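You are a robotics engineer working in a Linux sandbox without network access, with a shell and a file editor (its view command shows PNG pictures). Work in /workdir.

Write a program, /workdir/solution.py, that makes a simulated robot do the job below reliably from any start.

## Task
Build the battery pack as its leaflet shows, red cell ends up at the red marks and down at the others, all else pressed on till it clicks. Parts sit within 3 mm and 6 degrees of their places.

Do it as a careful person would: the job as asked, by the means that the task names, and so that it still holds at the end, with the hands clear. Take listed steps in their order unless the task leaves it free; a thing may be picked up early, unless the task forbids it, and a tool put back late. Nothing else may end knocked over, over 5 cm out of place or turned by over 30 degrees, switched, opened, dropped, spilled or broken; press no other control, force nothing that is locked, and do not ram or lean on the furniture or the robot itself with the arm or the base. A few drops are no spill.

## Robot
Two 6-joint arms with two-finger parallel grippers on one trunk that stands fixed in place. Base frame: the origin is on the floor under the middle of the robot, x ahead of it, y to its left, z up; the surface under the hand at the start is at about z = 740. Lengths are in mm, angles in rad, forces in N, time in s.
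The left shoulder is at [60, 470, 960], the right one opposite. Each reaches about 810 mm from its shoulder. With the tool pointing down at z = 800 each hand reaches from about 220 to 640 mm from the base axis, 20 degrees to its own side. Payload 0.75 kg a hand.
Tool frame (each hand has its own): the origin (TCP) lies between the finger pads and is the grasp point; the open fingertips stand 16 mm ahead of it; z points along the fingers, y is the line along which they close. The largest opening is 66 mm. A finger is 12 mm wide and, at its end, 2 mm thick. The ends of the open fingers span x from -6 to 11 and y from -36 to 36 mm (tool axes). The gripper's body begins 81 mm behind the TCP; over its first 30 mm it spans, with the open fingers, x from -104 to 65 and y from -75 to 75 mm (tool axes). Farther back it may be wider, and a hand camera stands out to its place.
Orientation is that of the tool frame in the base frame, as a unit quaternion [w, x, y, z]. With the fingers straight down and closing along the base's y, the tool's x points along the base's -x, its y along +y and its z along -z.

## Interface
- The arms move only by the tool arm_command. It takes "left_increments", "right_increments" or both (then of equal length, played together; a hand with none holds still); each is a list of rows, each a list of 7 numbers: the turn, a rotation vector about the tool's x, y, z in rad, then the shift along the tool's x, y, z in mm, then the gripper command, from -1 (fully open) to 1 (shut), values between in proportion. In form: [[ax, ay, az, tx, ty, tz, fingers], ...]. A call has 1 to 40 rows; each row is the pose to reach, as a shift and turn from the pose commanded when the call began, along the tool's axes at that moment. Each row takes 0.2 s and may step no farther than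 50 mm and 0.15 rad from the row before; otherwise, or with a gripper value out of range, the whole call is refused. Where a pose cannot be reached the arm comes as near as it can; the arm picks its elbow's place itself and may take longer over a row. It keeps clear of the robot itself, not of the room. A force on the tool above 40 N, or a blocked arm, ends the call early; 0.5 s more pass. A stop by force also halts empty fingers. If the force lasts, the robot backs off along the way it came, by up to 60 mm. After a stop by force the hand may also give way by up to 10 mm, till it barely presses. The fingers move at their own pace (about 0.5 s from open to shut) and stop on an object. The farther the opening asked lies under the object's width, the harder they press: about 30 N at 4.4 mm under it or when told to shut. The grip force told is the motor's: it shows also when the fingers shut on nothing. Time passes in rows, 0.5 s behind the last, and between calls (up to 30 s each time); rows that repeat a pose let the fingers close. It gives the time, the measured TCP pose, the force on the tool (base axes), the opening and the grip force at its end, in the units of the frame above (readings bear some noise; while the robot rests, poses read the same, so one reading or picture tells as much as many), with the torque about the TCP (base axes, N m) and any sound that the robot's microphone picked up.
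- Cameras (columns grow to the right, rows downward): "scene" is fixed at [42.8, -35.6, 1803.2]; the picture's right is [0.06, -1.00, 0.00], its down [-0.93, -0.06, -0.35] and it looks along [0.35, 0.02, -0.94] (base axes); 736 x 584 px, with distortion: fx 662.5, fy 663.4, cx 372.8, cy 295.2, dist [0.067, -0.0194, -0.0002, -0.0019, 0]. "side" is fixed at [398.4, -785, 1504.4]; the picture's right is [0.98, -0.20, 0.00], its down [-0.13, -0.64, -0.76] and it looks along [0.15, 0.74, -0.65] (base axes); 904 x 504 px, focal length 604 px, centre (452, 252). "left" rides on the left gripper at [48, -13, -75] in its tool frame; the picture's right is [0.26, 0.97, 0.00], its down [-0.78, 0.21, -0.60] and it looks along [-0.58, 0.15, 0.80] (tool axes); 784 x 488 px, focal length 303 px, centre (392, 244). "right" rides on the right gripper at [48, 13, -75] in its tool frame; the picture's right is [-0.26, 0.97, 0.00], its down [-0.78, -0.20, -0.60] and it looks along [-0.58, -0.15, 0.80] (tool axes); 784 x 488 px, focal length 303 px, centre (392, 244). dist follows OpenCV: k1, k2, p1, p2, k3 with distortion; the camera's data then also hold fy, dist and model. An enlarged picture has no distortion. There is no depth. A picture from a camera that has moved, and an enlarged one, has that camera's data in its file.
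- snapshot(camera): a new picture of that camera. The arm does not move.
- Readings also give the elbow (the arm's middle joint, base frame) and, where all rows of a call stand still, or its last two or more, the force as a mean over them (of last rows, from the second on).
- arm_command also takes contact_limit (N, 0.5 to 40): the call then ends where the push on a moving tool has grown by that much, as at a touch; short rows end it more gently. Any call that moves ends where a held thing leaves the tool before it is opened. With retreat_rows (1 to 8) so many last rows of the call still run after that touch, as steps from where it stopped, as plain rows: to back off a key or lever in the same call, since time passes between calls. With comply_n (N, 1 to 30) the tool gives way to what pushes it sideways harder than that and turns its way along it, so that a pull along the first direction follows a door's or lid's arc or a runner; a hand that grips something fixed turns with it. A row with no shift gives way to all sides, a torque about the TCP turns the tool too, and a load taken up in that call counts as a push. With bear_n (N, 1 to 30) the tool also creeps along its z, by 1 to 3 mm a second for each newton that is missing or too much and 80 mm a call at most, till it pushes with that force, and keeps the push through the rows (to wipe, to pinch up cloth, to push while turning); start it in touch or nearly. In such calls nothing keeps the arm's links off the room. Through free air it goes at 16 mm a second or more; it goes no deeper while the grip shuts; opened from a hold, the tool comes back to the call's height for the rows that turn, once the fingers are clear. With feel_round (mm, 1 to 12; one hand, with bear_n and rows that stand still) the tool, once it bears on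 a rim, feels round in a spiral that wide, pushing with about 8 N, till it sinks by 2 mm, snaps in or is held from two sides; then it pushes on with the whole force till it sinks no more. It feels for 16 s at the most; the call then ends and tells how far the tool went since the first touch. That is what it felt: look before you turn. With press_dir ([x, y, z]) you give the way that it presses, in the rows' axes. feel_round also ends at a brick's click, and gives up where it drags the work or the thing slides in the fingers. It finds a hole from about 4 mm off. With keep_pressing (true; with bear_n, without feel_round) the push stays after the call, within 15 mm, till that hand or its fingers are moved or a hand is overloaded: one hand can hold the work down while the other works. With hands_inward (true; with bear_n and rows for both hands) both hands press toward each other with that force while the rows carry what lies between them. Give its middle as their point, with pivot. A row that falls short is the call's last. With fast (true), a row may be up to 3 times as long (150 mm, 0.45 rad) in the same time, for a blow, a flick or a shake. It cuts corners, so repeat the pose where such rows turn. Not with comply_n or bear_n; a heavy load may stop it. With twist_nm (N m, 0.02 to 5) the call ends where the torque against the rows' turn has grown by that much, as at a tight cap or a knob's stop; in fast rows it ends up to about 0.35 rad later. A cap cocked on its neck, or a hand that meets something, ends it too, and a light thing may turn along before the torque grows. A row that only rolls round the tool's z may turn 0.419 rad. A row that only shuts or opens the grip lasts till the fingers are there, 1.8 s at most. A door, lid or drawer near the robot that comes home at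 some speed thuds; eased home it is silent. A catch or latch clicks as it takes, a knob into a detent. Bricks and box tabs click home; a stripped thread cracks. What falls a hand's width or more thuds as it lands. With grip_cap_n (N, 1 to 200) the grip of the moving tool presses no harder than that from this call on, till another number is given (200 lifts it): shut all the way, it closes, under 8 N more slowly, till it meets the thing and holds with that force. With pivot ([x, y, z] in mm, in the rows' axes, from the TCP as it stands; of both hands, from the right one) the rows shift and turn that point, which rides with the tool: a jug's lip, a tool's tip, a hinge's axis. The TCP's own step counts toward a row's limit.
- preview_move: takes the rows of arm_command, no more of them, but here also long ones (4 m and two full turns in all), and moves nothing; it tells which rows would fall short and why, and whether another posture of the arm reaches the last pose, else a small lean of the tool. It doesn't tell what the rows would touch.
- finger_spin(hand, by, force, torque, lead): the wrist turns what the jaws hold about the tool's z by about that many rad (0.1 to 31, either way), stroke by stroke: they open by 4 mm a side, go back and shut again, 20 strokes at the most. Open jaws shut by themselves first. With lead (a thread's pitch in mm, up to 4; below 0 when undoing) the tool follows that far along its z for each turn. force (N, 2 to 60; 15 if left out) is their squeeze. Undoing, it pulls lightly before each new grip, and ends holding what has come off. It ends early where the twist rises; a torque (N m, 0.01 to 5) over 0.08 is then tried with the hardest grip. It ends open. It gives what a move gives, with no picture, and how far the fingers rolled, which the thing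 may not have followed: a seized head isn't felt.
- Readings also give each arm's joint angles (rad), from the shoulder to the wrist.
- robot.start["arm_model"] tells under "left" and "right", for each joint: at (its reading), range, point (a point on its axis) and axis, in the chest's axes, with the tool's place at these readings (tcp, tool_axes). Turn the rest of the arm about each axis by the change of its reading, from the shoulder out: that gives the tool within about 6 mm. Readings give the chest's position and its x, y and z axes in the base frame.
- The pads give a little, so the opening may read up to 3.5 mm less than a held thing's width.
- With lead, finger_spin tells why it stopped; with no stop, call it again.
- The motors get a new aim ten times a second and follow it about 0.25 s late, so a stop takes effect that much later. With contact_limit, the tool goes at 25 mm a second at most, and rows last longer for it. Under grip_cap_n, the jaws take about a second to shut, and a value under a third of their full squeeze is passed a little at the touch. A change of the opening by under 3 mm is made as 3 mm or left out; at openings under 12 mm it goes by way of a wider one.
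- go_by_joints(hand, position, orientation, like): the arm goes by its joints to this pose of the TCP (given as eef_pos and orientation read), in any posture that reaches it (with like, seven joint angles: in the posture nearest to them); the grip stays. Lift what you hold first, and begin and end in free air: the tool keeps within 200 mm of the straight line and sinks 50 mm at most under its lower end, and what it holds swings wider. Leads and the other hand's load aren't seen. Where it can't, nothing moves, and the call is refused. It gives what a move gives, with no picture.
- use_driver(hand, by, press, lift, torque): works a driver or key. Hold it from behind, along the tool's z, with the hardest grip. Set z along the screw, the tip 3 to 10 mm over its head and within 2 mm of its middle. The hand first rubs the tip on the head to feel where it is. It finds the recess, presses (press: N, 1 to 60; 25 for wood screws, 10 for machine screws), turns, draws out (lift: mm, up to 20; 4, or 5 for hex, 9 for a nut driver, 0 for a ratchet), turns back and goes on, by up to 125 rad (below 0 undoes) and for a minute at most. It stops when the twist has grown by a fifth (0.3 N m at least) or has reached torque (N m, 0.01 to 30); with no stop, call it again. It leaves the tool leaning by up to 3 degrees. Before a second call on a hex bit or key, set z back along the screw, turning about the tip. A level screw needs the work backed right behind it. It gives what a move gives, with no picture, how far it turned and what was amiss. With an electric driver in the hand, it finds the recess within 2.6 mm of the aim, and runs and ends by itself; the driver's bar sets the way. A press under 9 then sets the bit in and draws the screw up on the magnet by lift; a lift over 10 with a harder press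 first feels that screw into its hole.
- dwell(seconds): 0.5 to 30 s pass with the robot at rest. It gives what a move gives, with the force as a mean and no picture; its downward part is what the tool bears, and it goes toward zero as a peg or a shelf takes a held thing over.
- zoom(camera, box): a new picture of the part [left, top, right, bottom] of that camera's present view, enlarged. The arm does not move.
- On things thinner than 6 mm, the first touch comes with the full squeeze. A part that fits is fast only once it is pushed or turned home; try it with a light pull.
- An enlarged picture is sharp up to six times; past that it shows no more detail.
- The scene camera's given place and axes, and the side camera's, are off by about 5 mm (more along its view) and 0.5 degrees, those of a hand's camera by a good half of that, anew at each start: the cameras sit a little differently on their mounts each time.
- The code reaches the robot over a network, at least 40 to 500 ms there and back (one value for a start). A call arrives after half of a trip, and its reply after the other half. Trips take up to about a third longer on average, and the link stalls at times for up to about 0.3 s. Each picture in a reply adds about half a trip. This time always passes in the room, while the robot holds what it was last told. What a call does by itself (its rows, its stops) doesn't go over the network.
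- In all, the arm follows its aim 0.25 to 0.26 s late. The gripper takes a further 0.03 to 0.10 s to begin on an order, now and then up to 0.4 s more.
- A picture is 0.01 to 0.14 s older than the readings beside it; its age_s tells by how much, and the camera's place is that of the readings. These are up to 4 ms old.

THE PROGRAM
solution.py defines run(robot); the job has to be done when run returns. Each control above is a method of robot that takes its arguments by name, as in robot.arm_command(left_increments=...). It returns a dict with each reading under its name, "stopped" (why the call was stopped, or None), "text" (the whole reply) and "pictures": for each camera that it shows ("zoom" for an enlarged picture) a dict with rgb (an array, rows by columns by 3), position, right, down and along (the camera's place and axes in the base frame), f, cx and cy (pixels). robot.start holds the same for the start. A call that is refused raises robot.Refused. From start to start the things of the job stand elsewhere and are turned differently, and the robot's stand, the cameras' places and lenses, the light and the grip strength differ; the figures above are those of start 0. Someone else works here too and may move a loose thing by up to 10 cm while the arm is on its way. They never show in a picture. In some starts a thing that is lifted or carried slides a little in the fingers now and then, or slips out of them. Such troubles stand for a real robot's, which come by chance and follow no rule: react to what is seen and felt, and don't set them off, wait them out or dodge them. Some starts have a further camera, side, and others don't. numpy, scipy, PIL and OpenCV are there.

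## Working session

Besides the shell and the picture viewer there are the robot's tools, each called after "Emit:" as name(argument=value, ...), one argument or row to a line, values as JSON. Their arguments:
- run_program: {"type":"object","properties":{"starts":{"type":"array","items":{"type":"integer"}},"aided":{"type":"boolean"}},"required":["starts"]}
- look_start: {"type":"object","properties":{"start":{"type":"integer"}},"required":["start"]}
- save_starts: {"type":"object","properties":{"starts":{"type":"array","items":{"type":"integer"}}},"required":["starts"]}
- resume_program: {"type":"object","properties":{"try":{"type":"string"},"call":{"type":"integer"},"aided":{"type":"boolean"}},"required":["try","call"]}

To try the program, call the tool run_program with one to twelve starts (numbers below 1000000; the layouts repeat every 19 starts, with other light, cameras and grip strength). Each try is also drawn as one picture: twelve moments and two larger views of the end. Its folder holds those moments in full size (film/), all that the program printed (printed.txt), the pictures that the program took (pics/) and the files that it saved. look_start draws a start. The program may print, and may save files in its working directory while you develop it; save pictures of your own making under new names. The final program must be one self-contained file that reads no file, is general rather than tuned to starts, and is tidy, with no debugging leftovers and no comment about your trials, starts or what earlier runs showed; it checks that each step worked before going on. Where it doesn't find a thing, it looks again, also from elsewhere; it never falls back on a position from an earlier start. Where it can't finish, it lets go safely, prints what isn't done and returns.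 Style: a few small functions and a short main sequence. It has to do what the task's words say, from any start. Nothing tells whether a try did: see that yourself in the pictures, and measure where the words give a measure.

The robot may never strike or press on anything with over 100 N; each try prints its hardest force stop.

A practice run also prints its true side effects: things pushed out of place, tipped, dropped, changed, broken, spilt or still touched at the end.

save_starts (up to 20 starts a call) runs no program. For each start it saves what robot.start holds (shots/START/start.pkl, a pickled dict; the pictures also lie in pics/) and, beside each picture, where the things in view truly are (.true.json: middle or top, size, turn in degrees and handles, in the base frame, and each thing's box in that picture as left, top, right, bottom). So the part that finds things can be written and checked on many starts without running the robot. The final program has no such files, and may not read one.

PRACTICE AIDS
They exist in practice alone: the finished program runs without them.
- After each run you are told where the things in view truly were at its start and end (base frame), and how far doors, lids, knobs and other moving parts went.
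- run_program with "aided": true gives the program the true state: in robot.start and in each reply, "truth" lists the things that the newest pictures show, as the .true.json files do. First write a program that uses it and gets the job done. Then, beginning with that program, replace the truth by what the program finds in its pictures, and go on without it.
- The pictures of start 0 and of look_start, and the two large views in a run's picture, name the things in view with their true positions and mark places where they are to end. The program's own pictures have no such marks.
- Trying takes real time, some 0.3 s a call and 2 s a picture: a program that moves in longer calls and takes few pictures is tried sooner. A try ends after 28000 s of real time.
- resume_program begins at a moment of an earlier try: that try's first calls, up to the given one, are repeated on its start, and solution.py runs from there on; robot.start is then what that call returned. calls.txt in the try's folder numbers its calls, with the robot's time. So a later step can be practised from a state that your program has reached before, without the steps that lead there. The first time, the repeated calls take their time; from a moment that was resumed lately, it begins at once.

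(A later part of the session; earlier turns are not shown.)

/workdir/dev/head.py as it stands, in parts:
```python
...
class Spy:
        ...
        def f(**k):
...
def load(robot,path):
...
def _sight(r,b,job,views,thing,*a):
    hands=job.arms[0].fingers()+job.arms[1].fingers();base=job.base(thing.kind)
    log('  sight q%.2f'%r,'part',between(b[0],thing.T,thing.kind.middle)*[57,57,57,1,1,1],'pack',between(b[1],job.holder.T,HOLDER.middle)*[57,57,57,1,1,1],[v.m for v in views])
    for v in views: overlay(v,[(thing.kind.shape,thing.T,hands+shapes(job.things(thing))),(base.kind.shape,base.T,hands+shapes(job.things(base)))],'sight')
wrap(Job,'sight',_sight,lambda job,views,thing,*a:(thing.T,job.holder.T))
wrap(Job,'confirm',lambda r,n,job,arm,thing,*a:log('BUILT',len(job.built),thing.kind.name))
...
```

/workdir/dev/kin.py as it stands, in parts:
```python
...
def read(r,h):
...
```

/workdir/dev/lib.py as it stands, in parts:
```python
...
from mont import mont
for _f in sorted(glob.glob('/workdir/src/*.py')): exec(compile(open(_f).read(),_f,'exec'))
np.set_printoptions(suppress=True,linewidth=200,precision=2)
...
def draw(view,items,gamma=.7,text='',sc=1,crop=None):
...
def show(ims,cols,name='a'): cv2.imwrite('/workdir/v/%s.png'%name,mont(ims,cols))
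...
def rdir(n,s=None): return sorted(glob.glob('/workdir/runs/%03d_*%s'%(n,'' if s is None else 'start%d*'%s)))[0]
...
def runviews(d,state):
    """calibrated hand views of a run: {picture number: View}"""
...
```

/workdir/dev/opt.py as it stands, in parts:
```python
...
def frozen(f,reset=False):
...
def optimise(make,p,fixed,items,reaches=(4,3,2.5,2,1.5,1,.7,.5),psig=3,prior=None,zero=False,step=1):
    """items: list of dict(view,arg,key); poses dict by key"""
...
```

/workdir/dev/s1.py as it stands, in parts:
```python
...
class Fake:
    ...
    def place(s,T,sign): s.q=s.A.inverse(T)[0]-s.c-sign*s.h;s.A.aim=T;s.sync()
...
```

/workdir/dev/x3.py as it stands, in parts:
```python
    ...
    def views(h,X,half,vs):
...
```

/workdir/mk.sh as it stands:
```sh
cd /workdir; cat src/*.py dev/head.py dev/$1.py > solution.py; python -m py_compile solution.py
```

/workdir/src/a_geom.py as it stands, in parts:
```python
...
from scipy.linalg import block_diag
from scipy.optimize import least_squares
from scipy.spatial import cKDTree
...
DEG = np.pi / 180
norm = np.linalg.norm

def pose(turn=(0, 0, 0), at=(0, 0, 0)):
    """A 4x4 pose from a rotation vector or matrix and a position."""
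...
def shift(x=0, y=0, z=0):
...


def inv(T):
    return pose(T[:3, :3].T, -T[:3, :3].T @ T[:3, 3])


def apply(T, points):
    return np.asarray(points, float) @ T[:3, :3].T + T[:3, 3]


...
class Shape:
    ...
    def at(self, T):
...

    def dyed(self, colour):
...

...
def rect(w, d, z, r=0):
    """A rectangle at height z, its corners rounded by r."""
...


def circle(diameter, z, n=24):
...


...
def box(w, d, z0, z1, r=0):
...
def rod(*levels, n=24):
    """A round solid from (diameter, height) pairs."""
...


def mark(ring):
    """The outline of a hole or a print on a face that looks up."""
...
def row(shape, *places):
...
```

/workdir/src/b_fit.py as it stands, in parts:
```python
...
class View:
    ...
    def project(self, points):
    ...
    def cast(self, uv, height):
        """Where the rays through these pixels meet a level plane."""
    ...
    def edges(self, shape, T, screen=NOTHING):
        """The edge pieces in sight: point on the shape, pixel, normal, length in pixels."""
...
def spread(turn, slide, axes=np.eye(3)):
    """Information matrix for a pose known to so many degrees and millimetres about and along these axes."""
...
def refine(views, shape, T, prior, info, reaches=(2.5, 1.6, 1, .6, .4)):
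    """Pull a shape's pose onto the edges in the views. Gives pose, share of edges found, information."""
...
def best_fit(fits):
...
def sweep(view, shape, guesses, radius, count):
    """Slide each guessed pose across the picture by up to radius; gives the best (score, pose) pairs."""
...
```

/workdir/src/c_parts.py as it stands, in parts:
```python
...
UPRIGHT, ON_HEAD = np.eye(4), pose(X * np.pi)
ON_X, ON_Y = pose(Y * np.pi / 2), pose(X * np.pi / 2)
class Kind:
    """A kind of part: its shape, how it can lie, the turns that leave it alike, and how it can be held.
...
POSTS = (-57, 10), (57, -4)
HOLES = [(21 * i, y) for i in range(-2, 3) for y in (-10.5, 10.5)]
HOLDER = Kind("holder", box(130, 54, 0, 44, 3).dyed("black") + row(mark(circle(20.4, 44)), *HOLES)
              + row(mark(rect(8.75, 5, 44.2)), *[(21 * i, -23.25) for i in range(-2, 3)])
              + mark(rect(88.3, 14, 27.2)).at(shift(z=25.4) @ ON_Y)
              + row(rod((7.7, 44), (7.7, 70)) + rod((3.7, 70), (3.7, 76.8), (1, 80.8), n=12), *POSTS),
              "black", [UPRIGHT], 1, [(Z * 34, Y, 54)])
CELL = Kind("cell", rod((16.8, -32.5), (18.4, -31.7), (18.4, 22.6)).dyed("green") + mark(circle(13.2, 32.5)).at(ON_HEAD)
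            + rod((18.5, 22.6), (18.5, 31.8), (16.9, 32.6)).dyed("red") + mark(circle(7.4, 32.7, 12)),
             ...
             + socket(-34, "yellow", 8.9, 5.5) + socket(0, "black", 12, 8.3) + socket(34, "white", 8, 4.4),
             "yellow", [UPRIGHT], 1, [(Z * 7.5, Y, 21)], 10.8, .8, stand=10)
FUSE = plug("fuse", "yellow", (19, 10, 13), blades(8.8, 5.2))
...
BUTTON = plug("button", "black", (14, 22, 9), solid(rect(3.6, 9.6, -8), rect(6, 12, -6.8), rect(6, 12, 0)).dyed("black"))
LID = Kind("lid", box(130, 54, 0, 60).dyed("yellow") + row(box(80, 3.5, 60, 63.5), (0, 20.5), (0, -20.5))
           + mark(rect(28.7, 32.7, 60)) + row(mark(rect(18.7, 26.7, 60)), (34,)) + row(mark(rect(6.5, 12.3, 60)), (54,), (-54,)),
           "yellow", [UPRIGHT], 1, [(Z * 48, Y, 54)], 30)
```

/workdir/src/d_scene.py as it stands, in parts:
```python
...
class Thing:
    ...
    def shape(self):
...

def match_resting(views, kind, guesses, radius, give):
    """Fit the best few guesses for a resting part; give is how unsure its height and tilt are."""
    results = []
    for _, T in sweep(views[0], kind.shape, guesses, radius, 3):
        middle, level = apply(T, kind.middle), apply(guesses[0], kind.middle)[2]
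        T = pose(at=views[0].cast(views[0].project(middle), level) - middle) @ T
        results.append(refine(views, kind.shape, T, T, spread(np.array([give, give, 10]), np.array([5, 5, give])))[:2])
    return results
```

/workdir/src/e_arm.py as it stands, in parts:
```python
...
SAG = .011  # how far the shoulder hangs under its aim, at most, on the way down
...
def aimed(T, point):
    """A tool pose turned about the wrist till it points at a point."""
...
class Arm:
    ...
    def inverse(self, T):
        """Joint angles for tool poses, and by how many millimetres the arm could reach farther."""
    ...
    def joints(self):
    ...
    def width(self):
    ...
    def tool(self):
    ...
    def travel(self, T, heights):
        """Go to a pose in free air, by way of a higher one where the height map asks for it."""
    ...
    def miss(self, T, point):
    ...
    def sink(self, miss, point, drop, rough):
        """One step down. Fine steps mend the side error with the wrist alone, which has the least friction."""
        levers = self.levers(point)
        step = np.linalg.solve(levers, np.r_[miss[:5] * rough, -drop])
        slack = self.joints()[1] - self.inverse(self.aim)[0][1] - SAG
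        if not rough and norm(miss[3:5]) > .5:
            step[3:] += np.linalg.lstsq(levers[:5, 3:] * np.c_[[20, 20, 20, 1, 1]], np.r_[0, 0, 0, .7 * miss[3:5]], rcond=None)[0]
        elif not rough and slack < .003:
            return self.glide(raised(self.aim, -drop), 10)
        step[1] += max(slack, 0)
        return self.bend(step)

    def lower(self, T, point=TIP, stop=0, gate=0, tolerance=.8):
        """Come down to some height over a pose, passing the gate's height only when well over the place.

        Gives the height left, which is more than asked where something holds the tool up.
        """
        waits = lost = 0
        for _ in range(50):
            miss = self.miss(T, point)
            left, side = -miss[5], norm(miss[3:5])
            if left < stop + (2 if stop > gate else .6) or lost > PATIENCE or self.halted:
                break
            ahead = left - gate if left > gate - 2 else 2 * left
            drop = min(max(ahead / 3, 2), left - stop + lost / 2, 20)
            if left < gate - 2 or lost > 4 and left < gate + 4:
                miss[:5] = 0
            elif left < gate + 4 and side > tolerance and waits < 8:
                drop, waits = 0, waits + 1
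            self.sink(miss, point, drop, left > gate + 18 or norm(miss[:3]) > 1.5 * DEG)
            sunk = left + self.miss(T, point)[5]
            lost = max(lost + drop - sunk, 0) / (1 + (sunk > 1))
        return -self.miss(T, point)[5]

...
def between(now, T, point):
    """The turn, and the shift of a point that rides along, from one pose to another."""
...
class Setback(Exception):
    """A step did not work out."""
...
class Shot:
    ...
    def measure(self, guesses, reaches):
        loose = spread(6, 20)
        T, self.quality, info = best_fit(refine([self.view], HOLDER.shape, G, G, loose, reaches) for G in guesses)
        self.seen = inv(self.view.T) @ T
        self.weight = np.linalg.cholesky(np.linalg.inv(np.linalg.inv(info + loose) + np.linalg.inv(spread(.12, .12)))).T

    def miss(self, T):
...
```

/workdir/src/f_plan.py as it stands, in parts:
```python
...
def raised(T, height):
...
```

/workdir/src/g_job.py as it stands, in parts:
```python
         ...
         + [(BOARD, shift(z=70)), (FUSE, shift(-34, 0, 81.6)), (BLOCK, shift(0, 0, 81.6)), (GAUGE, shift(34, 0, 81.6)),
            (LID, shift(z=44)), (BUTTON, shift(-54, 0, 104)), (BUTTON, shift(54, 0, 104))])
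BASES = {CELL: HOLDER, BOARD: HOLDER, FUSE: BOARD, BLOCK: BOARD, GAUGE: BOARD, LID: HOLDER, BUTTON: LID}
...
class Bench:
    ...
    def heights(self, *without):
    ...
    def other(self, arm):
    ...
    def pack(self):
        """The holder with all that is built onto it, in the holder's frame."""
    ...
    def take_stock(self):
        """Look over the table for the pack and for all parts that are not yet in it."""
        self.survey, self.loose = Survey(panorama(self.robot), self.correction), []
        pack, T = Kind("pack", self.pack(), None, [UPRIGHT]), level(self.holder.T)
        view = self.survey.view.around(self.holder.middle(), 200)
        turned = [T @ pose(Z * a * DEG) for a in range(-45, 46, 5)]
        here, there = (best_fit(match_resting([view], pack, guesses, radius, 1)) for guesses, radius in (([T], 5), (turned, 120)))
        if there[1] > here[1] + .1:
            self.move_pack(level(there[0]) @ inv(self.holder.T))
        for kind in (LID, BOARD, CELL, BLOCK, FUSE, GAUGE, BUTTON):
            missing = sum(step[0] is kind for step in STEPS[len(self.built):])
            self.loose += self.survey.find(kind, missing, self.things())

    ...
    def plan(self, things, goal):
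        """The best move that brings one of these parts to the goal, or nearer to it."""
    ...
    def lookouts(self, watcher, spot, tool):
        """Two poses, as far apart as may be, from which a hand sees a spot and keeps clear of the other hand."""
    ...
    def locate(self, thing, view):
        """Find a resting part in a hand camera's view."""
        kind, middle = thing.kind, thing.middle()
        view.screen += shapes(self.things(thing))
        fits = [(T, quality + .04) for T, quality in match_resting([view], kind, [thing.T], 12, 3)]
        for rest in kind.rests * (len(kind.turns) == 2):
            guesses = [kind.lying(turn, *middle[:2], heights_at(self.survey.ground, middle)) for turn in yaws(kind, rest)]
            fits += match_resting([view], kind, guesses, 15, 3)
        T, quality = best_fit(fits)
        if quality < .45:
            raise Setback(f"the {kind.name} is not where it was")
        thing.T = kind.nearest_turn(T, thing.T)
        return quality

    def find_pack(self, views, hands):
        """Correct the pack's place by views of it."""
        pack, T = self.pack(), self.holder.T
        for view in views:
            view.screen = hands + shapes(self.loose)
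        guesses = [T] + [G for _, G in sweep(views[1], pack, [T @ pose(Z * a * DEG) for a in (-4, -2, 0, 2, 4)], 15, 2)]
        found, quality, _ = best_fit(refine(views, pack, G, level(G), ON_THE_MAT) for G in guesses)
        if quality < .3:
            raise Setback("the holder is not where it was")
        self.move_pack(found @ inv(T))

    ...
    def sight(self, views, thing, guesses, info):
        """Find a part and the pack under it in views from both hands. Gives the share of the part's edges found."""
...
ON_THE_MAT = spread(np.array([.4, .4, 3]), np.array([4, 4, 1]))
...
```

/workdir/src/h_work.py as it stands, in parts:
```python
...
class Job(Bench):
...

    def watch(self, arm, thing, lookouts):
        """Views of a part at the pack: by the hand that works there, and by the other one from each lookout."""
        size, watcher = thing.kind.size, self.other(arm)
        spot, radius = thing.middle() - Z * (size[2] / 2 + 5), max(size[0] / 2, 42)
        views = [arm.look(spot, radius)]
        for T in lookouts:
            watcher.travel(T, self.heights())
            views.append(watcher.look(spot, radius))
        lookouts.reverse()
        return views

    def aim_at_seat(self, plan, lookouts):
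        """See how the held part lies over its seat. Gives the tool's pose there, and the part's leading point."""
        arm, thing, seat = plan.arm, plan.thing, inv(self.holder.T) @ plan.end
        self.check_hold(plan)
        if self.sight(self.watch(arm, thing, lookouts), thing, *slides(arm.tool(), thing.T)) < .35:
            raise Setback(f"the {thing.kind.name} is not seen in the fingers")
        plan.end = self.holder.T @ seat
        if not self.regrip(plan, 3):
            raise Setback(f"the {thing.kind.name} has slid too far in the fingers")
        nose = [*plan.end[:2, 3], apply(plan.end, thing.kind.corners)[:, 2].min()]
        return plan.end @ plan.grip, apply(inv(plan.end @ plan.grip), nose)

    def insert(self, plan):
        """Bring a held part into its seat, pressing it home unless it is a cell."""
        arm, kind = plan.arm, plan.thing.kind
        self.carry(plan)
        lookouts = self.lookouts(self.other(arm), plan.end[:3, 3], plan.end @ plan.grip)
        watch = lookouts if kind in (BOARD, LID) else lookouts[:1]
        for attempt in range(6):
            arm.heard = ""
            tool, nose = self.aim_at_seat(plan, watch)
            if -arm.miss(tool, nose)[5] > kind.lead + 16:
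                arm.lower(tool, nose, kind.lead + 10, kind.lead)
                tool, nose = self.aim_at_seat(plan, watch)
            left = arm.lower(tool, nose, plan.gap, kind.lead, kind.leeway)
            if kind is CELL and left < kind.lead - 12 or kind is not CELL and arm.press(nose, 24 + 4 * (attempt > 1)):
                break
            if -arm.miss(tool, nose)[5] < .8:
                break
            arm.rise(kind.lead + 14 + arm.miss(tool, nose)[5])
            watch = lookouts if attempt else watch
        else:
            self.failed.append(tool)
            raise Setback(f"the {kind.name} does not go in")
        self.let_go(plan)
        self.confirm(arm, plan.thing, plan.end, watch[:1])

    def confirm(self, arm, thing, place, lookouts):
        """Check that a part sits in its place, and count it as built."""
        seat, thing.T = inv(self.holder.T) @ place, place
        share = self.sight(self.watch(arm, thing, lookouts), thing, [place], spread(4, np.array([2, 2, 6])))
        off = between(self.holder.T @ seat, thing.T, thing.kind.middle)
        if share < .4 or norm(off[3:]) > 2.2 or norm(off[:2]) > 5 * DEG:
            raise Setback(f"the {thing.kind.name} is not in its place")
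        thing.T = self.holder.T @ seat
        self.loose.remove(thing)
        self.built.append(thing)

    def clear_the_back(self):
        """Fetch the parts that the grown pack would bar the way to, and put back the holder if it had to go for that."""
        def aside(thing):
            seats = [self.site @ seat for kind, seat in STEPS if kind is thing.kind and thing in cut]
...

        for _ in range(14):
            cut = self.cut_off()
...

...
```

```bash
cd /workdir; python - <<'E'
def sub(p,a,b):
    s=open(p).read();assert s.count(a)==1,(p,a,s.count(a));open(p,'w').write(s.replace(a,b))
sub('src/a_geom.py','''def inv(T):
    return pose(T[:3, :3].T, -T[:3, :3].T @ T[:3, 3])


''','')
sub('src/a_geom.py','norm = np.linalg.norm','inv, norm = np.linalg.inv, np.linalg.norm')
sub('src/a_geom.py','import least_squares','import least_squares, lsq_linear')
import glob
for p in glob.glob('src/*.py'):
    s=open(p).read();open(p,'w').write(s.replace('np.linalg.inv(','inv('))
sub('src/e_arm.py','''        """One step down. Fine steps mend the side error with the wrist alone, which has the least friction."""
        levers = self.levers(point)
        step = np.linalg.solve(levers, np.r_[miss[:5] * rough, -drop])
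        slack = self.joints()[1] - self.inverse(self.aim)[0][1] - SAG
        if not rough and norm(miss[3:5]) > .5:
            step[3:] += np.linalg.lstsq(levers[:5, 3:] * np.c_[[20, 20, 20, 1, 1]], np.r_[0, 0, 0, .7 * miss[3:5]], rcond=None)[0]
        elif not rough and slack < .003:
''','''        """One step down. Shoulder and elbow never turn back, as friction would hold them; fine steps steer by the wrist alone."""
        levers, weights = self.levers(point), np.array([30, 30, 30, 1, 1, 1])
        step = np.linalg.solve(levers, np.r_[np.zeros(5), -drop])
        slack = self.joints()[1] - self.inverse(self.aim)[0][1] - SAG
        if rough:
            least = np.minimum(step, 0) - [1, 0, 0, 1, 1, 1]
            step = lsq_linear(levers * weights[:, None], np.r_[miss[:5], -drop] * weights, (least, np.inf), "bvls").x
        elif norm(miss[3:5]) > .5:
            step[3:] += np.linalg.lstsq(levers[:5, 3:] * weights[:5, None], np.r_[0, 0, 0, .7 * miss[3:5]], rcond=None)[0]
        elif slack < .003:
''')
sub('src/e_arm.py','''            if left < gate - 2 or lost > 4 and left < gate + 4:
                miss[:5] = 0
            elif left < gate + 4 and side > tolerance and waits < 8:
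                drop, waits = 0, waits + 1
            self.sink(miss, point, drop, left > gate + 18 or norm(miss[:3]) > 1.5 * DEG)''','''            if left < gate + .3 or lost > 4 and left < gate + 4:
                miss[:5] = 0
            elif left < gate + 4.5 and side > tolerance and waits < 8:
                drop, waits = 0, waits + 1
            self.sink(miss, point, drop, left > gate + (5 if norm(miss[:3]) > 1.5 * DEG else 18))''')
E
cat dev/par.py; cd dev; cat > c8.py <<'E'
from opt import *
items=[];poses={}
for s in (31,32,35,37):
    d=rdir(26,s);f=sorted(glob.glob(d+'/state*.pkl'),key=lambda f:int(f.split('state')[1][:-4]))[0];S=pickle.load(open(f,'rb'));V=runviews(d,f)
    for m,v in V.items():
        if m<S['n']:
            T,q,_=refine([v],HOLDER.shape,S['holder'],S['holder'],spread(.5,1))
            if q>.5: items.append(dict(view=v,arg=0,key=(s,m)));poses[(s,m)]=T
def holder(p,a=0):
    g=type('P',(),p);posts=(g.p1x,g.p1y),(g.p2x,g.p2y)
    return (box(g.w,g.d,0,g.h,3)+row(mark(circle(g.hole,g.h)),*HOLES)+row(mark(rect(g.mw,g.md,g.h+.2)),*[(21*i,g.my) for i in range(-2,3)])
      +mark(rect(g.lw,g.lh,g.d/2+.2)).at(shift(z=g.lz)@ON_Y)+row(rod((g.pd,g.h),(g.pd,g.ph))+rod((g.qd,g.ph),(g.qd,g.qh),(g.td,g.th),n=12),*posts))
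p=dict(w=130,d=54,h=44,hole=20.4,mw=8.75,md=5,my=-23.25,lw=88.3,lh=24,lz=20.4,p1x=-57,p1y=10,p2x=57,p2y=-4,pd=7.7,ph=70,qd=3.7,qh=74.5,td=1,th=77)
print(len(items))
p,poses=optimise(holder,p,['w'],(items,poses),reaches=(3,3,2,2,1.5,1.5,1,1,.7,.5,.4,.4),psig=2,step=1,prior=spread(.3,1))
s=frozen(lambda:holder(p),True)
its=sorted(items,key=lambda it:-it['view'].T[0,2])[:40:10]
show([draw(it['view'],[(s,poses[it['key']])],sc=.8) for it in its],2)
E
python c8.py
```

```text
from lib import *
from scipy.optimize import least_squares
import lib
P0=dict(
holder=dict(L=130,W=54,H=40,r=2.5,px=21,py=21,d=19.5,my=23.5,mw=8,mh=5,mz=.2,lw=84,lh=20,lz=22,ly=27.3,ax=-57,ay=10,bx=57,by=-4,pd=8,ph=70,nd=4,nh=74,nt=76.5,nd2=1.5),
board=dict(L=122,W=44,t=1.6,h=12,ax=-57,ay=10,bx=57,by=-4,d=4.6,s=21,sd=21,x0=-33,x2=33,g0=4.4,g1=6,g2=4,w0=3,w1=4,w2=4,l0=7.5,l1=8,l2=6),
lid=dict(L=130,W=54,H=57,x1=0,w1=30,d1=33,x2=33,w2=20,d2=27,xs=53,ws=8,ds=14,rl=84,rw=4,ry=20,rh=60,vw=56,v0=10,v1=19),
fuse=dict(w=19,d=10,h=13,r=.8,g=4.4,bw=1.6,bd=5,l=8),
gauge=dict(w=16,d=24,h=20,r=.8,g=4,bw=2,bd=4,l=8),
block=dict(w=26,d=30,h=21,r=1.2,sp=7,sw=2,sl=24),
button=dict(w=14,d=22,h=9,r=1.2,bw=6,bd=12,l=8,c=1,cl=2),
cell=dict(d=18.2,h=65,c=.8,red=9,d0=14,d1=7))
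FRONT=pose(X*np.pi/2)
def blade(p): return solid(rect(p['bw']*.4,p['bd']*.55,-p['l']),rect(p['bw'],p['bd'],-p['l']+2),rect(p['bw'],p['bd'],0))
def build(n,p):
    g=type('P',(),p)
    if n=='holder':
        post=rod((g.pd,g.H),(g.pd,g.ph))+rod((g.nd,g.ph),(g.nd,g.nh),(g.nd2,g.nt),n=12)
        return box(g.L,g.W,0,g.H,g.r)+row(mark(circle(g.d,g.H)),*[(i*g.px,j*g.py) for i in range(-2,3) for j in(-.5,.5)])+row(mark(rect(g.mw,g.mh,g.H+g.mz)),*[(i*g.px,-g.my) for i in range(-2,3)])+mark(rect(g.lw,g.lh,g.ly)).at(shift(z=g.lz)@FRONT)+row(post,(g.ax,g.ay),(g.bx,g.by))
    if n=='board':
        s=box(g.L,g.W,0,g.t)+row(mark(circle(g.d,g.t,12)),(g.ax,g.ay),(g.bx,g.by))
        for x,a,w,l in((g.x0,g.g0,g.w0,g.l0),(0,g.g1,g.w1,g.l1),(g.x2,g.g2,g.w2,g.l2)): s+=(box(g.s,g.sd,g.t,g.h)+row(mark(rect(w,l,g.h)),(-a,),(a,))).at(shift(x))
        return s
    if n=='lid':
        return box(g.L,g.W,0,g.H)+row(mark(rect(g.w1,g.d1,g.H)),(g.x1,))+row(mark(rect(g.w2,g.d2,g.H)),(g.x2,))+row(mark(rect(g.ws,g.ds,g.H)),(g.xs,),(-g.xs,))+row(box(g.rl,g.rw,g.H,g.rh),(0,g.ry),(0,-g.ry))
    if n in('fuse','gauge'): return box(g.w,g.d,0,g.h,g.r)+row(blade(p),(g.g,),(-g.g,))
    if n=='block': return box(g.w,g.d,0,g.h,g.r)+row(mark(rect(g.sw,g.sl,g.h)),(-g.sp,),(0,),(g.sp,))
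    if n=='button': return box(g.w,g.d,0,g.h,g.r)+solid(rect(g.bw-2*g.c,g.bd-2*g.c,-g.l),rect(g.bw,g.bd,-g.l+g.cl),rect(g.bw,g.bd,0))
    if n=='cell': return rod((g.d-2*g.c,-g.h/2),(g.d,g.c-g.h/2),(g.d,g.h/2-g.c),(g.d-2*g.c,g.h/2))+mark(circle(g.d1,g.h/2))
def place(x,y,z,yaw,lie=None):
    T=pose(Z*yaw*DEG,(x,y,z));return T if lie is None else T@pose(lie*np.pi/2)
W0=dict(holder=place(514,-28,751,-90),board=place(466,-220,761,-90),lid=place(467,-336,751,4),block=place(313,50,759,7))
VIEWS=dict(holder=[(4,n) for n in(105,112,119,126,133,140,147)]+[(5,n) for n in (94,100,106)]+[(2,11)],
 board=[(4,n) for n in(18,25,33,40,47,55,62)],lid=[(4,n) for n in(70,77,84,91,98)],
 block=[(4,154),(4,161),(5,76),(5,82),(5,88)],button=[(4,154),(4,161),(5,76),(5,82),(5,88)],fuse=[(5,9),(5,15),(4,140),(4,105)],gauge=[(5,n) for n in(22,34,40,46)])
def locate(v,shape,Ts,rad=40):
    c=sweep(v,shape,Ts,rad,6)
    r=[refine([v],shape,T,T,spread(6,20),(4,3,2.5,2,1.6,1,.6,.4)) for _,T in c]
    return max(r,key=lambda x:x[1])
if __name__=='__main__':
    st={}
    for n in ('holder','board','lid'):
        s=build(n,P0[n]);ims=[]
        for r,k in VIEWS[n]:
            v=View(pic(r,k));T,q,_=locate(v,s,[W0[n]@pose(Z*a*DEG) for a in(-4,-2,0,2,4)]);st[n,r,k]=T
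            print(n,k,fmt(T),round(q,2));ims.append(draw(v,[(s,T)],text=str(k),sc=.6))
        show(ims,4,n)
    pickle.dump(st,open('dev/st.pkl','wb'))
64
d=53.90(0.01) h=44.66(0.02) hole=20.18(0.01) mw=8.85(0.02) md=5.19(0.02) my=-23.22(0.01) lw=88.54(0.04) lh=22.94(0.02) lz=21.83(0.02) p1x=-57.05(0.01) p1y=10.04(0.02) p2x=56.96(0.02) p2y=-3.93(0.02) pd=7.75(0.01) ph=69.89(0.03) qd=3.75(0.03) qh=74.97(0.07) td=1.55(0.07) th=76.21(0.05)
[0.77 0.79 0.85 0.81 0.83 0.89 0.8  0.77 0.81 0.65 0.77 0.72 0.69 0.8  0.72 0.77 0.88 0.76 0.84 0.88 0.82 0.8  0.88 0.81 0.82 0.61 0.73 0.69 0.66 0.77 0.71 0.75 0.88 0.74 0.85 0.87 0.83 0.77 0.87
 0.76 0.83 0.74 0.75 0.66 0.72 0.71 0.72 0.79 0.88 0.78 0.85 0.87 0.83 0.79 0.87 0.8  0.85 0.63 0.79 0.72 0.69 0.81 0.72 0.81]
```

View /workdir/v/a.png

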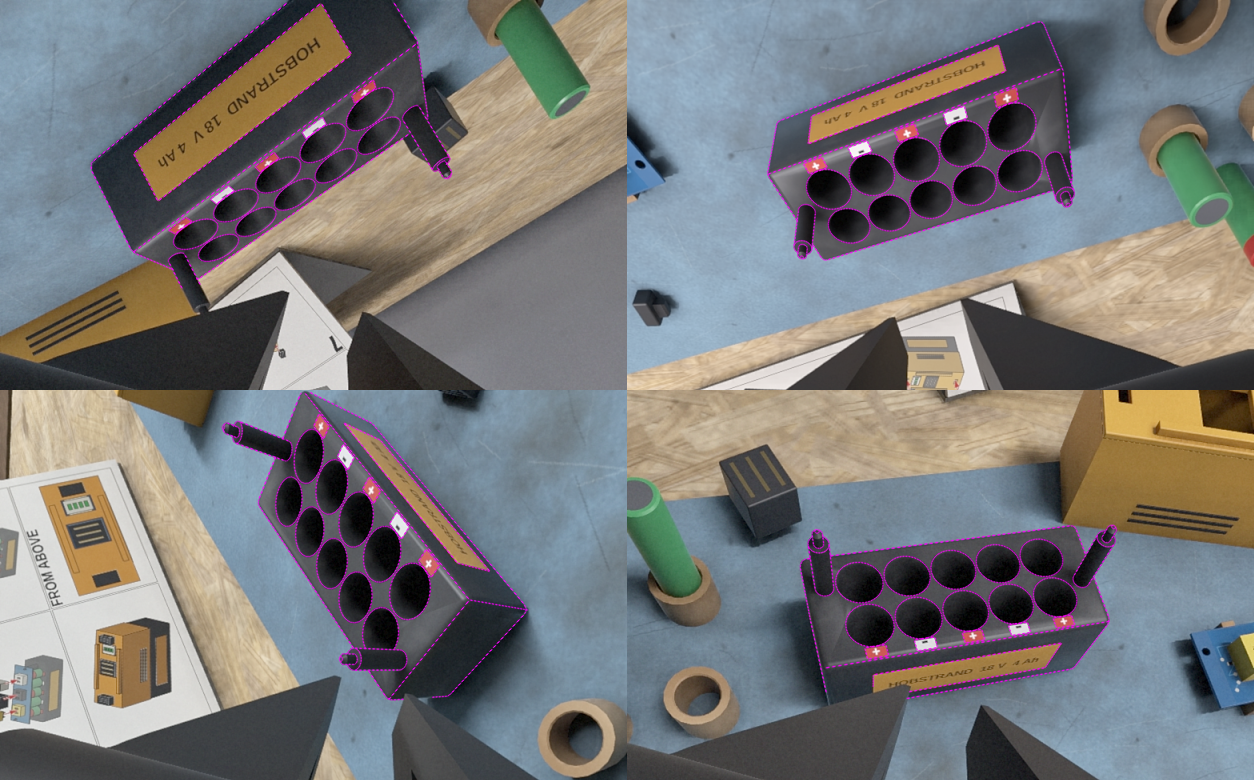

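```bash
cd /workdir; cat > dev/ed.py <<'E'
def sub(p,a,b):
    p='/workdir/'+p;s=open(p).read();assert s.count(a)==1,(p,a,s.count(a));open(p,'w').write(s.replace(a,b))
def span(p,a,b,new):
    p='/workdir/'+p;s=open(p).read();assert s.count(a)==1,(p,a,s.count(a));i=s.index(a);j=s.index(b,i+1) if b else len(s);open(p,'w').write(s[:i]+new+s[j:])
E
cd dev; python - <<'E'
from ed import *
span('src/c_parts.py','HOLDER = Kind','CELL = Kind','''HOLDER = Kind("holder", box(130, 54, 0, 44.7, 3).dyed("black") + row(mark(circle(20.2, 44.7)), *HOLES)
              + row(mark(rect(8.85, 5.2, 44.9)), *[(21 * i, -23.2) for i in range(-2, 3)])
              + mark(rect(88.5, 23, 27.2)).at(shift(z=21.8) @ ON_Y)
              + row(rod((7.75, 44.7), (7.75, 70)) + rod((3.75, 70), (3.75, 74.8), (1.5, 76.2), n=12), *POSTS),
              "black", [UPRIGHT], 1, [(Z * 34, Y, 54)])
''')
sub('src/c_parts.py','10.8, .8, stand=10','6.2, .8, stand=10')
sub('src/g_job.py','(LID, shift(z=44)), (BUTTON, shift(-54, 0, 104)), (BUTTON, shift(54, 0, 104))','(LID, shift(z=44.7)), (BUTTON, shift(-54, 0, 104.7)), (BUTTON, shift(54, 0, 104.7))')
sub('src/g_job.py','''        guesses = [T] + [G for _, G in sweep(views[1], pack, [T @ pose(Z * a * DEG) for a in (-4, -2, 0, 2, 4)], 15, 2)]
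        found, quality, _ = best_fit(refine(views, pack, G, level(G), ON_THE_MAT) for G in guesses)
''','''        turned = [level(T) @ pose(Z * a * DEG) for a in (-4, -2, 0, 2, 4)]
        guesses = [T] + [G for view in views[:2] for G in slid(view, pack, turned, 15, 2)]
        found, quality, _ = best_fit(refine(views, pack, G, level(G), ON_THE_MAT) for G in guesses)
''')
span('src/d_scene.py','def match_resting',None,'''def slid(view, shape, guesses, radius, count):
    """The best few poses that a view suggests for a shape that has slid on the level from one of the guesses."""
    middle = shape.edges[:, :3].mean(0)
    level = apply(guesses[0], middle)[2]
    return [pose(at=view.cast(view.project(apply(T, middle)), level) - apply(T, middle)) @ T
            for _, T in sweep(view, shape, guesses, radius, count)]


def match_resting(view, shape, guesses, radius, give):
    """Fit the best few guesses for a resting shape; give is how unsure its height and tilt are."""
    info = spread(np.array([give, give, 10]), np.array([5, 5, give]))
    return [refine([view], shape, T, T, info)[:2] for T in slid(view, shape, guesses, radius, 3)]
''')
sub('src/d_scene.py','match_resting([view], kind, guesses','match_resting(view, kind.shape, guesses')
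sub('src/g_job.py','match_resting([view], kind, [thing.T]','match_resting(view, kind.shape, [thing.T]')
sub('src/g_job.py','match_resting([view], kind, guesses','match_resting(view, kind.shape, guesses')
sub('src/g_job.py','match_resting([view], pack, guesses','match_resting(view, pack, guesses')
sub('src/g_job.py','Kind("pack", self.pack(), None, [UPRIGHT]), level','self.pack(), level')
span('src/h_work.py','    def watch(','        views = [','''    def watch(self, arm, thing, place, lookouts):
        """Views of a part and its place: by the hand that works there, and by the other one from each lookout."""
        watcher, spot = self.other(arm), (thing.middle() + place[:3, 3]) / 2
        radius = max(norm(spot - place[:3, 3]) + 25, thing.kind.size[0] / 2, 42)
''')
sub('src/h_work.py','self.sight(self.watch(arm, thing, lookouts), thing, *slides','self.sight(self.watch(arm, thing, plan.end, lookouts), thing, *slides')
sub('src/h_work.py','self.confirm(arm, plan.thing, plan.end, watch[:1])','self.confirm(arm, plan.thing, inv(self.holder.T) @ plan.end, lookouts)')
span('src/h_work.py','    def confirm(','    def clear_the_back','''    def confirm(self, arm, thing, seat, lookouts):
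        """Check that a part sits in its seat, from a second place if need be, and count it as built."""
        for watch in (lookouts[:1], lookouts):
            thing.T = place = self.holder.T @ seat
            share = self.sight(self.watch(arm, thing, place, watch), thing, [place], spread(4, np.array([2, 2, 6])))
            off = between(self.holder.T @ seat, thing.T, thing.kind.middle)
            if share > .4 and norm(off[3:]) < 2.5 and norm(off[:2]) < 5 * DEG:
                thing.T = self.holder.T @ seat
                self.loose.remove(thing)
                return self.built.append(thing)
            arm.travel(aimed(raised(arm.tool(), 40), place[:3, 3]), self.heights())
        raise Setback(f"the {thing.kind.name} is not in its place")

''')
sub('dev/head.py',"'pack',between(b[1],job.holder.T,HOLDER.middle)*[57,57,57,1,1,1],[v.m for v in views])","'pack',between(b[1],job.holder.T,HOLDER.middle)*[57,57,57,1,1,1],[v.m for v in views])\n    pickle.dump(dict(views=[(v.m,T) for v,T in zip(views,b[2])],hands=[(a.tool(),a.width()) for a in job.arms],holder=b[1],kind=thing.kind.name,T=b[0],args=a,n=len(job.built),after=(thing.T,job.holder.T,[v.T for v in views])),open('sight%d.pkl'%views[0].m,'wb'))")
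sub('dev/head.py',"lambda job,views,thing,*a:(thing.T,job.holder.T))","lambda job,views,thing,*a:(thing.T,job.holder.T,[v.T for v in views]))")
E
cd ..; bash mk.sh x0
```

```text
(no output)
```

Emit:
run_program(
  starts=[32,37,31,35],
)

```text
start 32: the program ran to its end; ended at 889 s after 785 calls; force stops 0; side effects: none; picture: runs/027_start32/film.png
truly, at the start (base frame, mm): battery cell middle [556.0, 234.0, 783.0], turned -90.0 degrees; battery cell middle [556.0, 90.0, 783.0], turned -90.0 degrees; battery cell middle [400.0, 142.0, 783.0], turned -161.0 degrees; battery cell middle [496.0, 282.0, 783.0], turned -90.0 degrees; battery cell middle [537.0, 151.0, 783.0], turned 48.0 degrees; battery cell middle [457.0, 202.0, 783.0], turned -169.0 degrees; battery cell middle [556.0, 186.0, 783.0], turned -90.0 degrees; battery cell middle [421.0, 57.0, 783.0], turned 115.0 degrees; battery cell middle [556.0, 282.0, 783.0], turned -90.0 degrees; battery cell middle [460.0, 254.0, 783.0], turned -177.0 degrees; protection board middle [466.0, -220.0, 767.0], turned -90.0 degrees; blade fuse middle [311.0, -29.0, 756.0], turned 163.0 degrees; terminal block middle [599.0, 45.0, 765.0], turned -71.0 degrees; charge gauge middle [354.0, -64.0, 759.0], turned -60.0 degrees; battery lid middle [582.0, -187.0, 781.0], turned -106.0 degrees; release button middle [279.0, 18.0, 749.0], turned -156.0 degrees
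truly, at the end (base frame, mm): battery cell middle [500.0, -77.0, 787.0], turned -53.0 degrees; battery cell middle [523.0, -16.0, 787.0], turned -69.0 degrees; battery cell middle [502.0, -36.0, 787.0], turned 121.0 degrees; battery cell middle [501.0, -57.0, 787.0], turned 155.0 degrees; battery cell middle [521.0, -79.0, 787.0], turned -58.0 degrees; battery cell middle [524.0, 6.0, 787.0], turned -86.0 degrees; battery cell middle [503.0, -15.0, 787.0], turned -59.0 degrees; battery cell middle [503.0, 6.0, 787.0], turned 72.0 degrees; battery cell middle [522.0, -57.0, 787.0], turned 146.0 degrees; battery cell middle [522.0, -37.0, 788.0], turned 119.0 degrees; protection board middle [512.0, -36.0, 827.0], turned -92.0 degrees; blade fuse middle [513.0, -2.0, 836.0], turned 88.0 degrees; terminal block middle [599.0, 45.0, 765.0], turned -72.0 degrees; charge gauge middle [354.0, -64.0, 759.0], turned -60.0 degrees; battery lid middle [582.0, -187.0, 781.0], turned -107.0 degrees; release button middle [279.0, 18.0, 749.0], turned -156.0 degrees
setback: the cell is gone
setback: the fuse is not in its place
setback: the fuse is out of reach
setback: the fuse is out of reach
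setback: the fuse is out of reach
setback: the fuse is out of reach
setback: the fuse is out of reach
setback: the fuse is out of reach
setback: the fuse is out of reach
not done: fuse, terminal block, gauge, lid, button, button

start 37: the program ran to its end; ended at 780 s after 768 calls; force stops 0; side effects: none; picture: runs/027_start37/film.png
truly, at the start (base frame, mm): battery cell middle [598.0, 234.0, 783.0], turned 97.0 degrees; battery cell middle [556.0, 90.0, 783.0], turned -90.0 degrees; battery cell middle [496.0, 138.0, 783.0], turned -90.0 degrees; battery cell middle [496.0, 282.0, 783.0], turned -90.0 degrees; battery cell middle [595.0, 123.0, 783.0], turned 138.0 degrees; battery cell middle [496.0, 186.0, 783.0], turned -90.0 degrees; battery cell middle [556.0, 186.0, 783.0], turned -90.0 degrees; battery cell middle [424.0, 38.0, 783.0], turned 118.0 degrees; battery cell middle [556.0, 282.0, 783.0], turned -90.0 degrees; battery cell middle [432.0, 207.0, 783.0], turned -134.0 degrees; protection board middle [466.0, -220.0, 767.0], turned -90.0 degrees; blade fuse middle [366.0, -136.0, 756.0], turned -6.0 degrees; terminal block middle [329.0, 130.0, 765.0], turned 59.0 degrees; charge gauge middle [603.0, 170.0, 759.0], turned -87.0 degrees; battery lid middle [354.0, -54.0, 781.0], turned 150.0 degrees; release button middle [328.0, -146.0, 758.0], turned -108.0 degrees
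truly, at the end (base frame, mm): battery cell middle [773.0, 35.0, 749.0], turned -52.0 degrees; battery cell middle [523.0, -10.0, 787.0], turned -118.0 degrees; battery cell middle [523.0, 11.0, 787.0], turned -70.0 degrees; battery cell middle [502.0, -51.0, 787.0], turned 143.0 degrees; battery cell middle [501.0, -73.0, 787.0], turned 156.0 degrees; battery cell middle [502.0, -31.0, 787.0], turned -45.0 degrees; battery cell middle [502.0, -9.0, 787.0], turned -154.0 degrees; battery cell middle [502.0, 11.0, 787.0], turned 144.0 degrees; battery cell middle [523.0, -72.0, 787.0], turned -38.0 degrees; battery cell middle [523.0, -31.0, 787.0], turned -117.0 degrees; protection board middle [466.0, -220.0, 767.0], turned -90.0 degrees; blade fuse middle [366.0, -136.0, 756.0], turned -6.0 degrees; terminal block middle [329.0, 130.0, 765.0], turned 59.0 degrees; charge gauge middle [601.0, 167.0, 759.0], turned -103.0 degrees; battery lid middle [354.0, -54.0, 781.0], turned 150.0 degrees; release button middle [328.0, -146.0, 758.0], turned -108.0 degrees
setback: the cell is not seen in the fingers
setback: no cell is in sight
setback: the cell is out of reach
setback: the cell is out of reach
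setback: the cell is out of reach
setback: the cell is out of reach
setback: the cell is out of reach
setback: the cell is out of reach
setback: the cell is out of reach
not done: cell, board, fuse, terminal block, gauge, lid, button, button

start 31: the program ran to its end; ended at 1097 s after 942 calls; force stops 0; side effects: none; picture: runs/027_start31/film.png
truly, at the start (base frame, mm): battery cell middle [612.0, 217.0, 783.0], turned -18.0 degrees; battery cell middle [556.0, 90.0, 783.0], turned -90.0 degrees; battery cell middle [463.0, 149.0, 783.0], turned 34.0 degrees; battery cell middle [496.0, 282.0, 783.0], turned -90.0 degrees; battery cell middle [595.0, 116.0, 783.0], turned 28.0 degrees; battery cell middle [465.0, 199.0, 783.0], turned -16.0 degrees; battery cell middle [556.0, 186.0, 783.0], turned -90.0 degrees; battery cell middle [428.0, 89.0, 783.0], turned -177.0 degrees; battery cell middle [556.0, 282.0, 783.0], turned -90.0 degrees; battery cell middle [496.0, 234.0, 783.0], turned -90.0 degrees; protection board middle [466.0, -220.0, 767.0], turned -90.0 degrees; blade fuse middle [322.0, -62.0, 756.0], turned -90.0 degrees; terminal block middle [313.0, 26.0, 765.0], turned 151.0 degrees; charge gauge middle [616.0, 286.0, 759.0], turned 18.0 degrees; battery lid middle [540.0, -305.0, 781.0], turned 86.0 degrees; release button middle [444.0, -59.0, 758.0], turned -160.0 degrees
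truly, at the end (base frame, mm): battery cell middle [502.0, -75.0, 787.0], turned -107.0 degrees; battery cell middle [522.0, -54.0, 787.0], turned -71.0 degrees; battery cell middle [522.0, -33.0, 787.0], turned 103.0 degrees; battery cell middle [500.0, -12.0, 787.0], turned 28.0 degrees; battery cell middle [522.0, -75.0, 787.0], turned 59.0 degrees; battery cell middle [520.0, 9.0, 787.0], turned 37.0 degrees; battery cell middle [501.0, -54.0, 787.0], turned -21.0 degrees; battery cell middle [500.0, 8.0, 788.0], turned -174.0 degrees; battery cell middle [521.0, -12.0, 787.0], turned -45.0 degrees; battery cell middle [501.0, -33.0, 787.0], turned 125.0 degrees; protection board middle [511.0, -33.0, 827.0], turned -89.0 degrees; blade fuse middle [510.0, 0.0, 835.0], turned 91.0 degrees; terminal block middle [511.0, -34.0, 839.0], turned 92.0 degrees; charge gauge middle [511.0, -68.0, 839.0], turned -89.0 degrees; battery lid middle [511.0, -33.0, 825.0], turned -88.0 degrees; release button middle [444.0, -59.0, 758.0], turned -159.0 degrees
setback: the lid is gone
setback: the lid is not in its place
setback: the lid is out of reach
setback: the lid is out of reach
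setback: the lid is out of reach
setback: the lid is out of reach
setback: the lid is out of reach
setback: the lid is out of reach
not done: lid, button, button

start 35: the program ran to its end; ended at 791 s after 733 calls; force stops 0; side effects: none; picture: runs/027_start35/film.png
truly, at the start (base frame, mm): battery cell middle [585.0, 236.0, 783.0], turned 125.0 degrees; battery cell middle [556.0, 90.0, 783.0], turned -90.0 degrees; battery cell middle [455.0, 121.0, 783.0], turned -69.0 degrees; battery cell middle [496.0, 282.0, 783.0], turned -90.0 degrees; battery cell middle [556.0, 138.0, 783.0], turned -90.0 degrees; battery cell middle [496.0, 186.0, 783.0], turned -90.0 degrees; battery cell middle [556.0, 186.0, 783.0], turned -90.0 degrees; battery cell middle [384.0, 52.0, 783.0], turned 10.0 degrees; battery cell middle [556.0, 282.0, 783.0], turned -90.0 degrees; battery cell middle [429.0, 217.0, 783.0], turned 167.0 degrees; protection board middle [466.0, -220.0, 767.0], turned -90.0 degrees; blade fuse middle [404.0, -103.0, 756.0], turned 28.0 degrees; terminal block middle [450.0, -98.0, 765.0], turned 89.0 degrees; charge gauge middle [317.0, 43.0, 759.0], turned 83.0 degrees; battery lid middle [594.0, -255.0, 781.0], turned 81.0 degrees; release button middle [303.0, 120.0, 758.0], turned 164.0 degrees
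truly, at the end (base frame, mm): battery cell middle [518.0, 16.0, 787.0], turned 112.0 degrees; battery cell middle [522.0, -48.0, 787.0], turned -132.0 degrees; battery cell middle [521.0, -26.0, 787.0], turned -121.0 degrees; battery cell middle [499.0, -7.0, 787.0], turned -22.0 degrees; battery cell middle [502.0, -70.0, 787.0], turned -57.0 degrees; battery cell middle [500.0, -28.0, 788.0], turned -31.0 degrees; battery cell middle [501.0, -49.0, 787.0], turned -31.0 degrees; battery cell middle [498.0, 15.0, 787.0], turned 49.0 degrees; battery cell middle [520.0, -5.0, 787.0], turned -53.0 degrees; battery cell middle [523.0, -68.0, 787.0], turned 173.0 degrees; protection board middle [510.0, -27.0, 827.0], turned -87.0 degrees; blade fuse middle [507.0, 7.0, 838.0], turned 93.0 degrees; terminal block middle [454.0, -96.0, 765.0], turned 89.0 degrees; charge gauge middle [317.0, 43.0, 759.0], turned 76.0 degrees; battery lid middle [594.0, -255.0, 781.0], turned 81.0 degrees; release button middle [303.0, 120.0, 758.0], turned 164.0 degrees
setback: the fuse is not in its place
setback: no fuse is in sight
setback: no fuse is in sight
setback: no fuse is in sight
setback: no fuse is in sight
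setback: no fuse is in sight
setback: no fuse is in sight
setback: no fuse is in sight
not done: fuse, terminal block, gauge, lid, button, button
```

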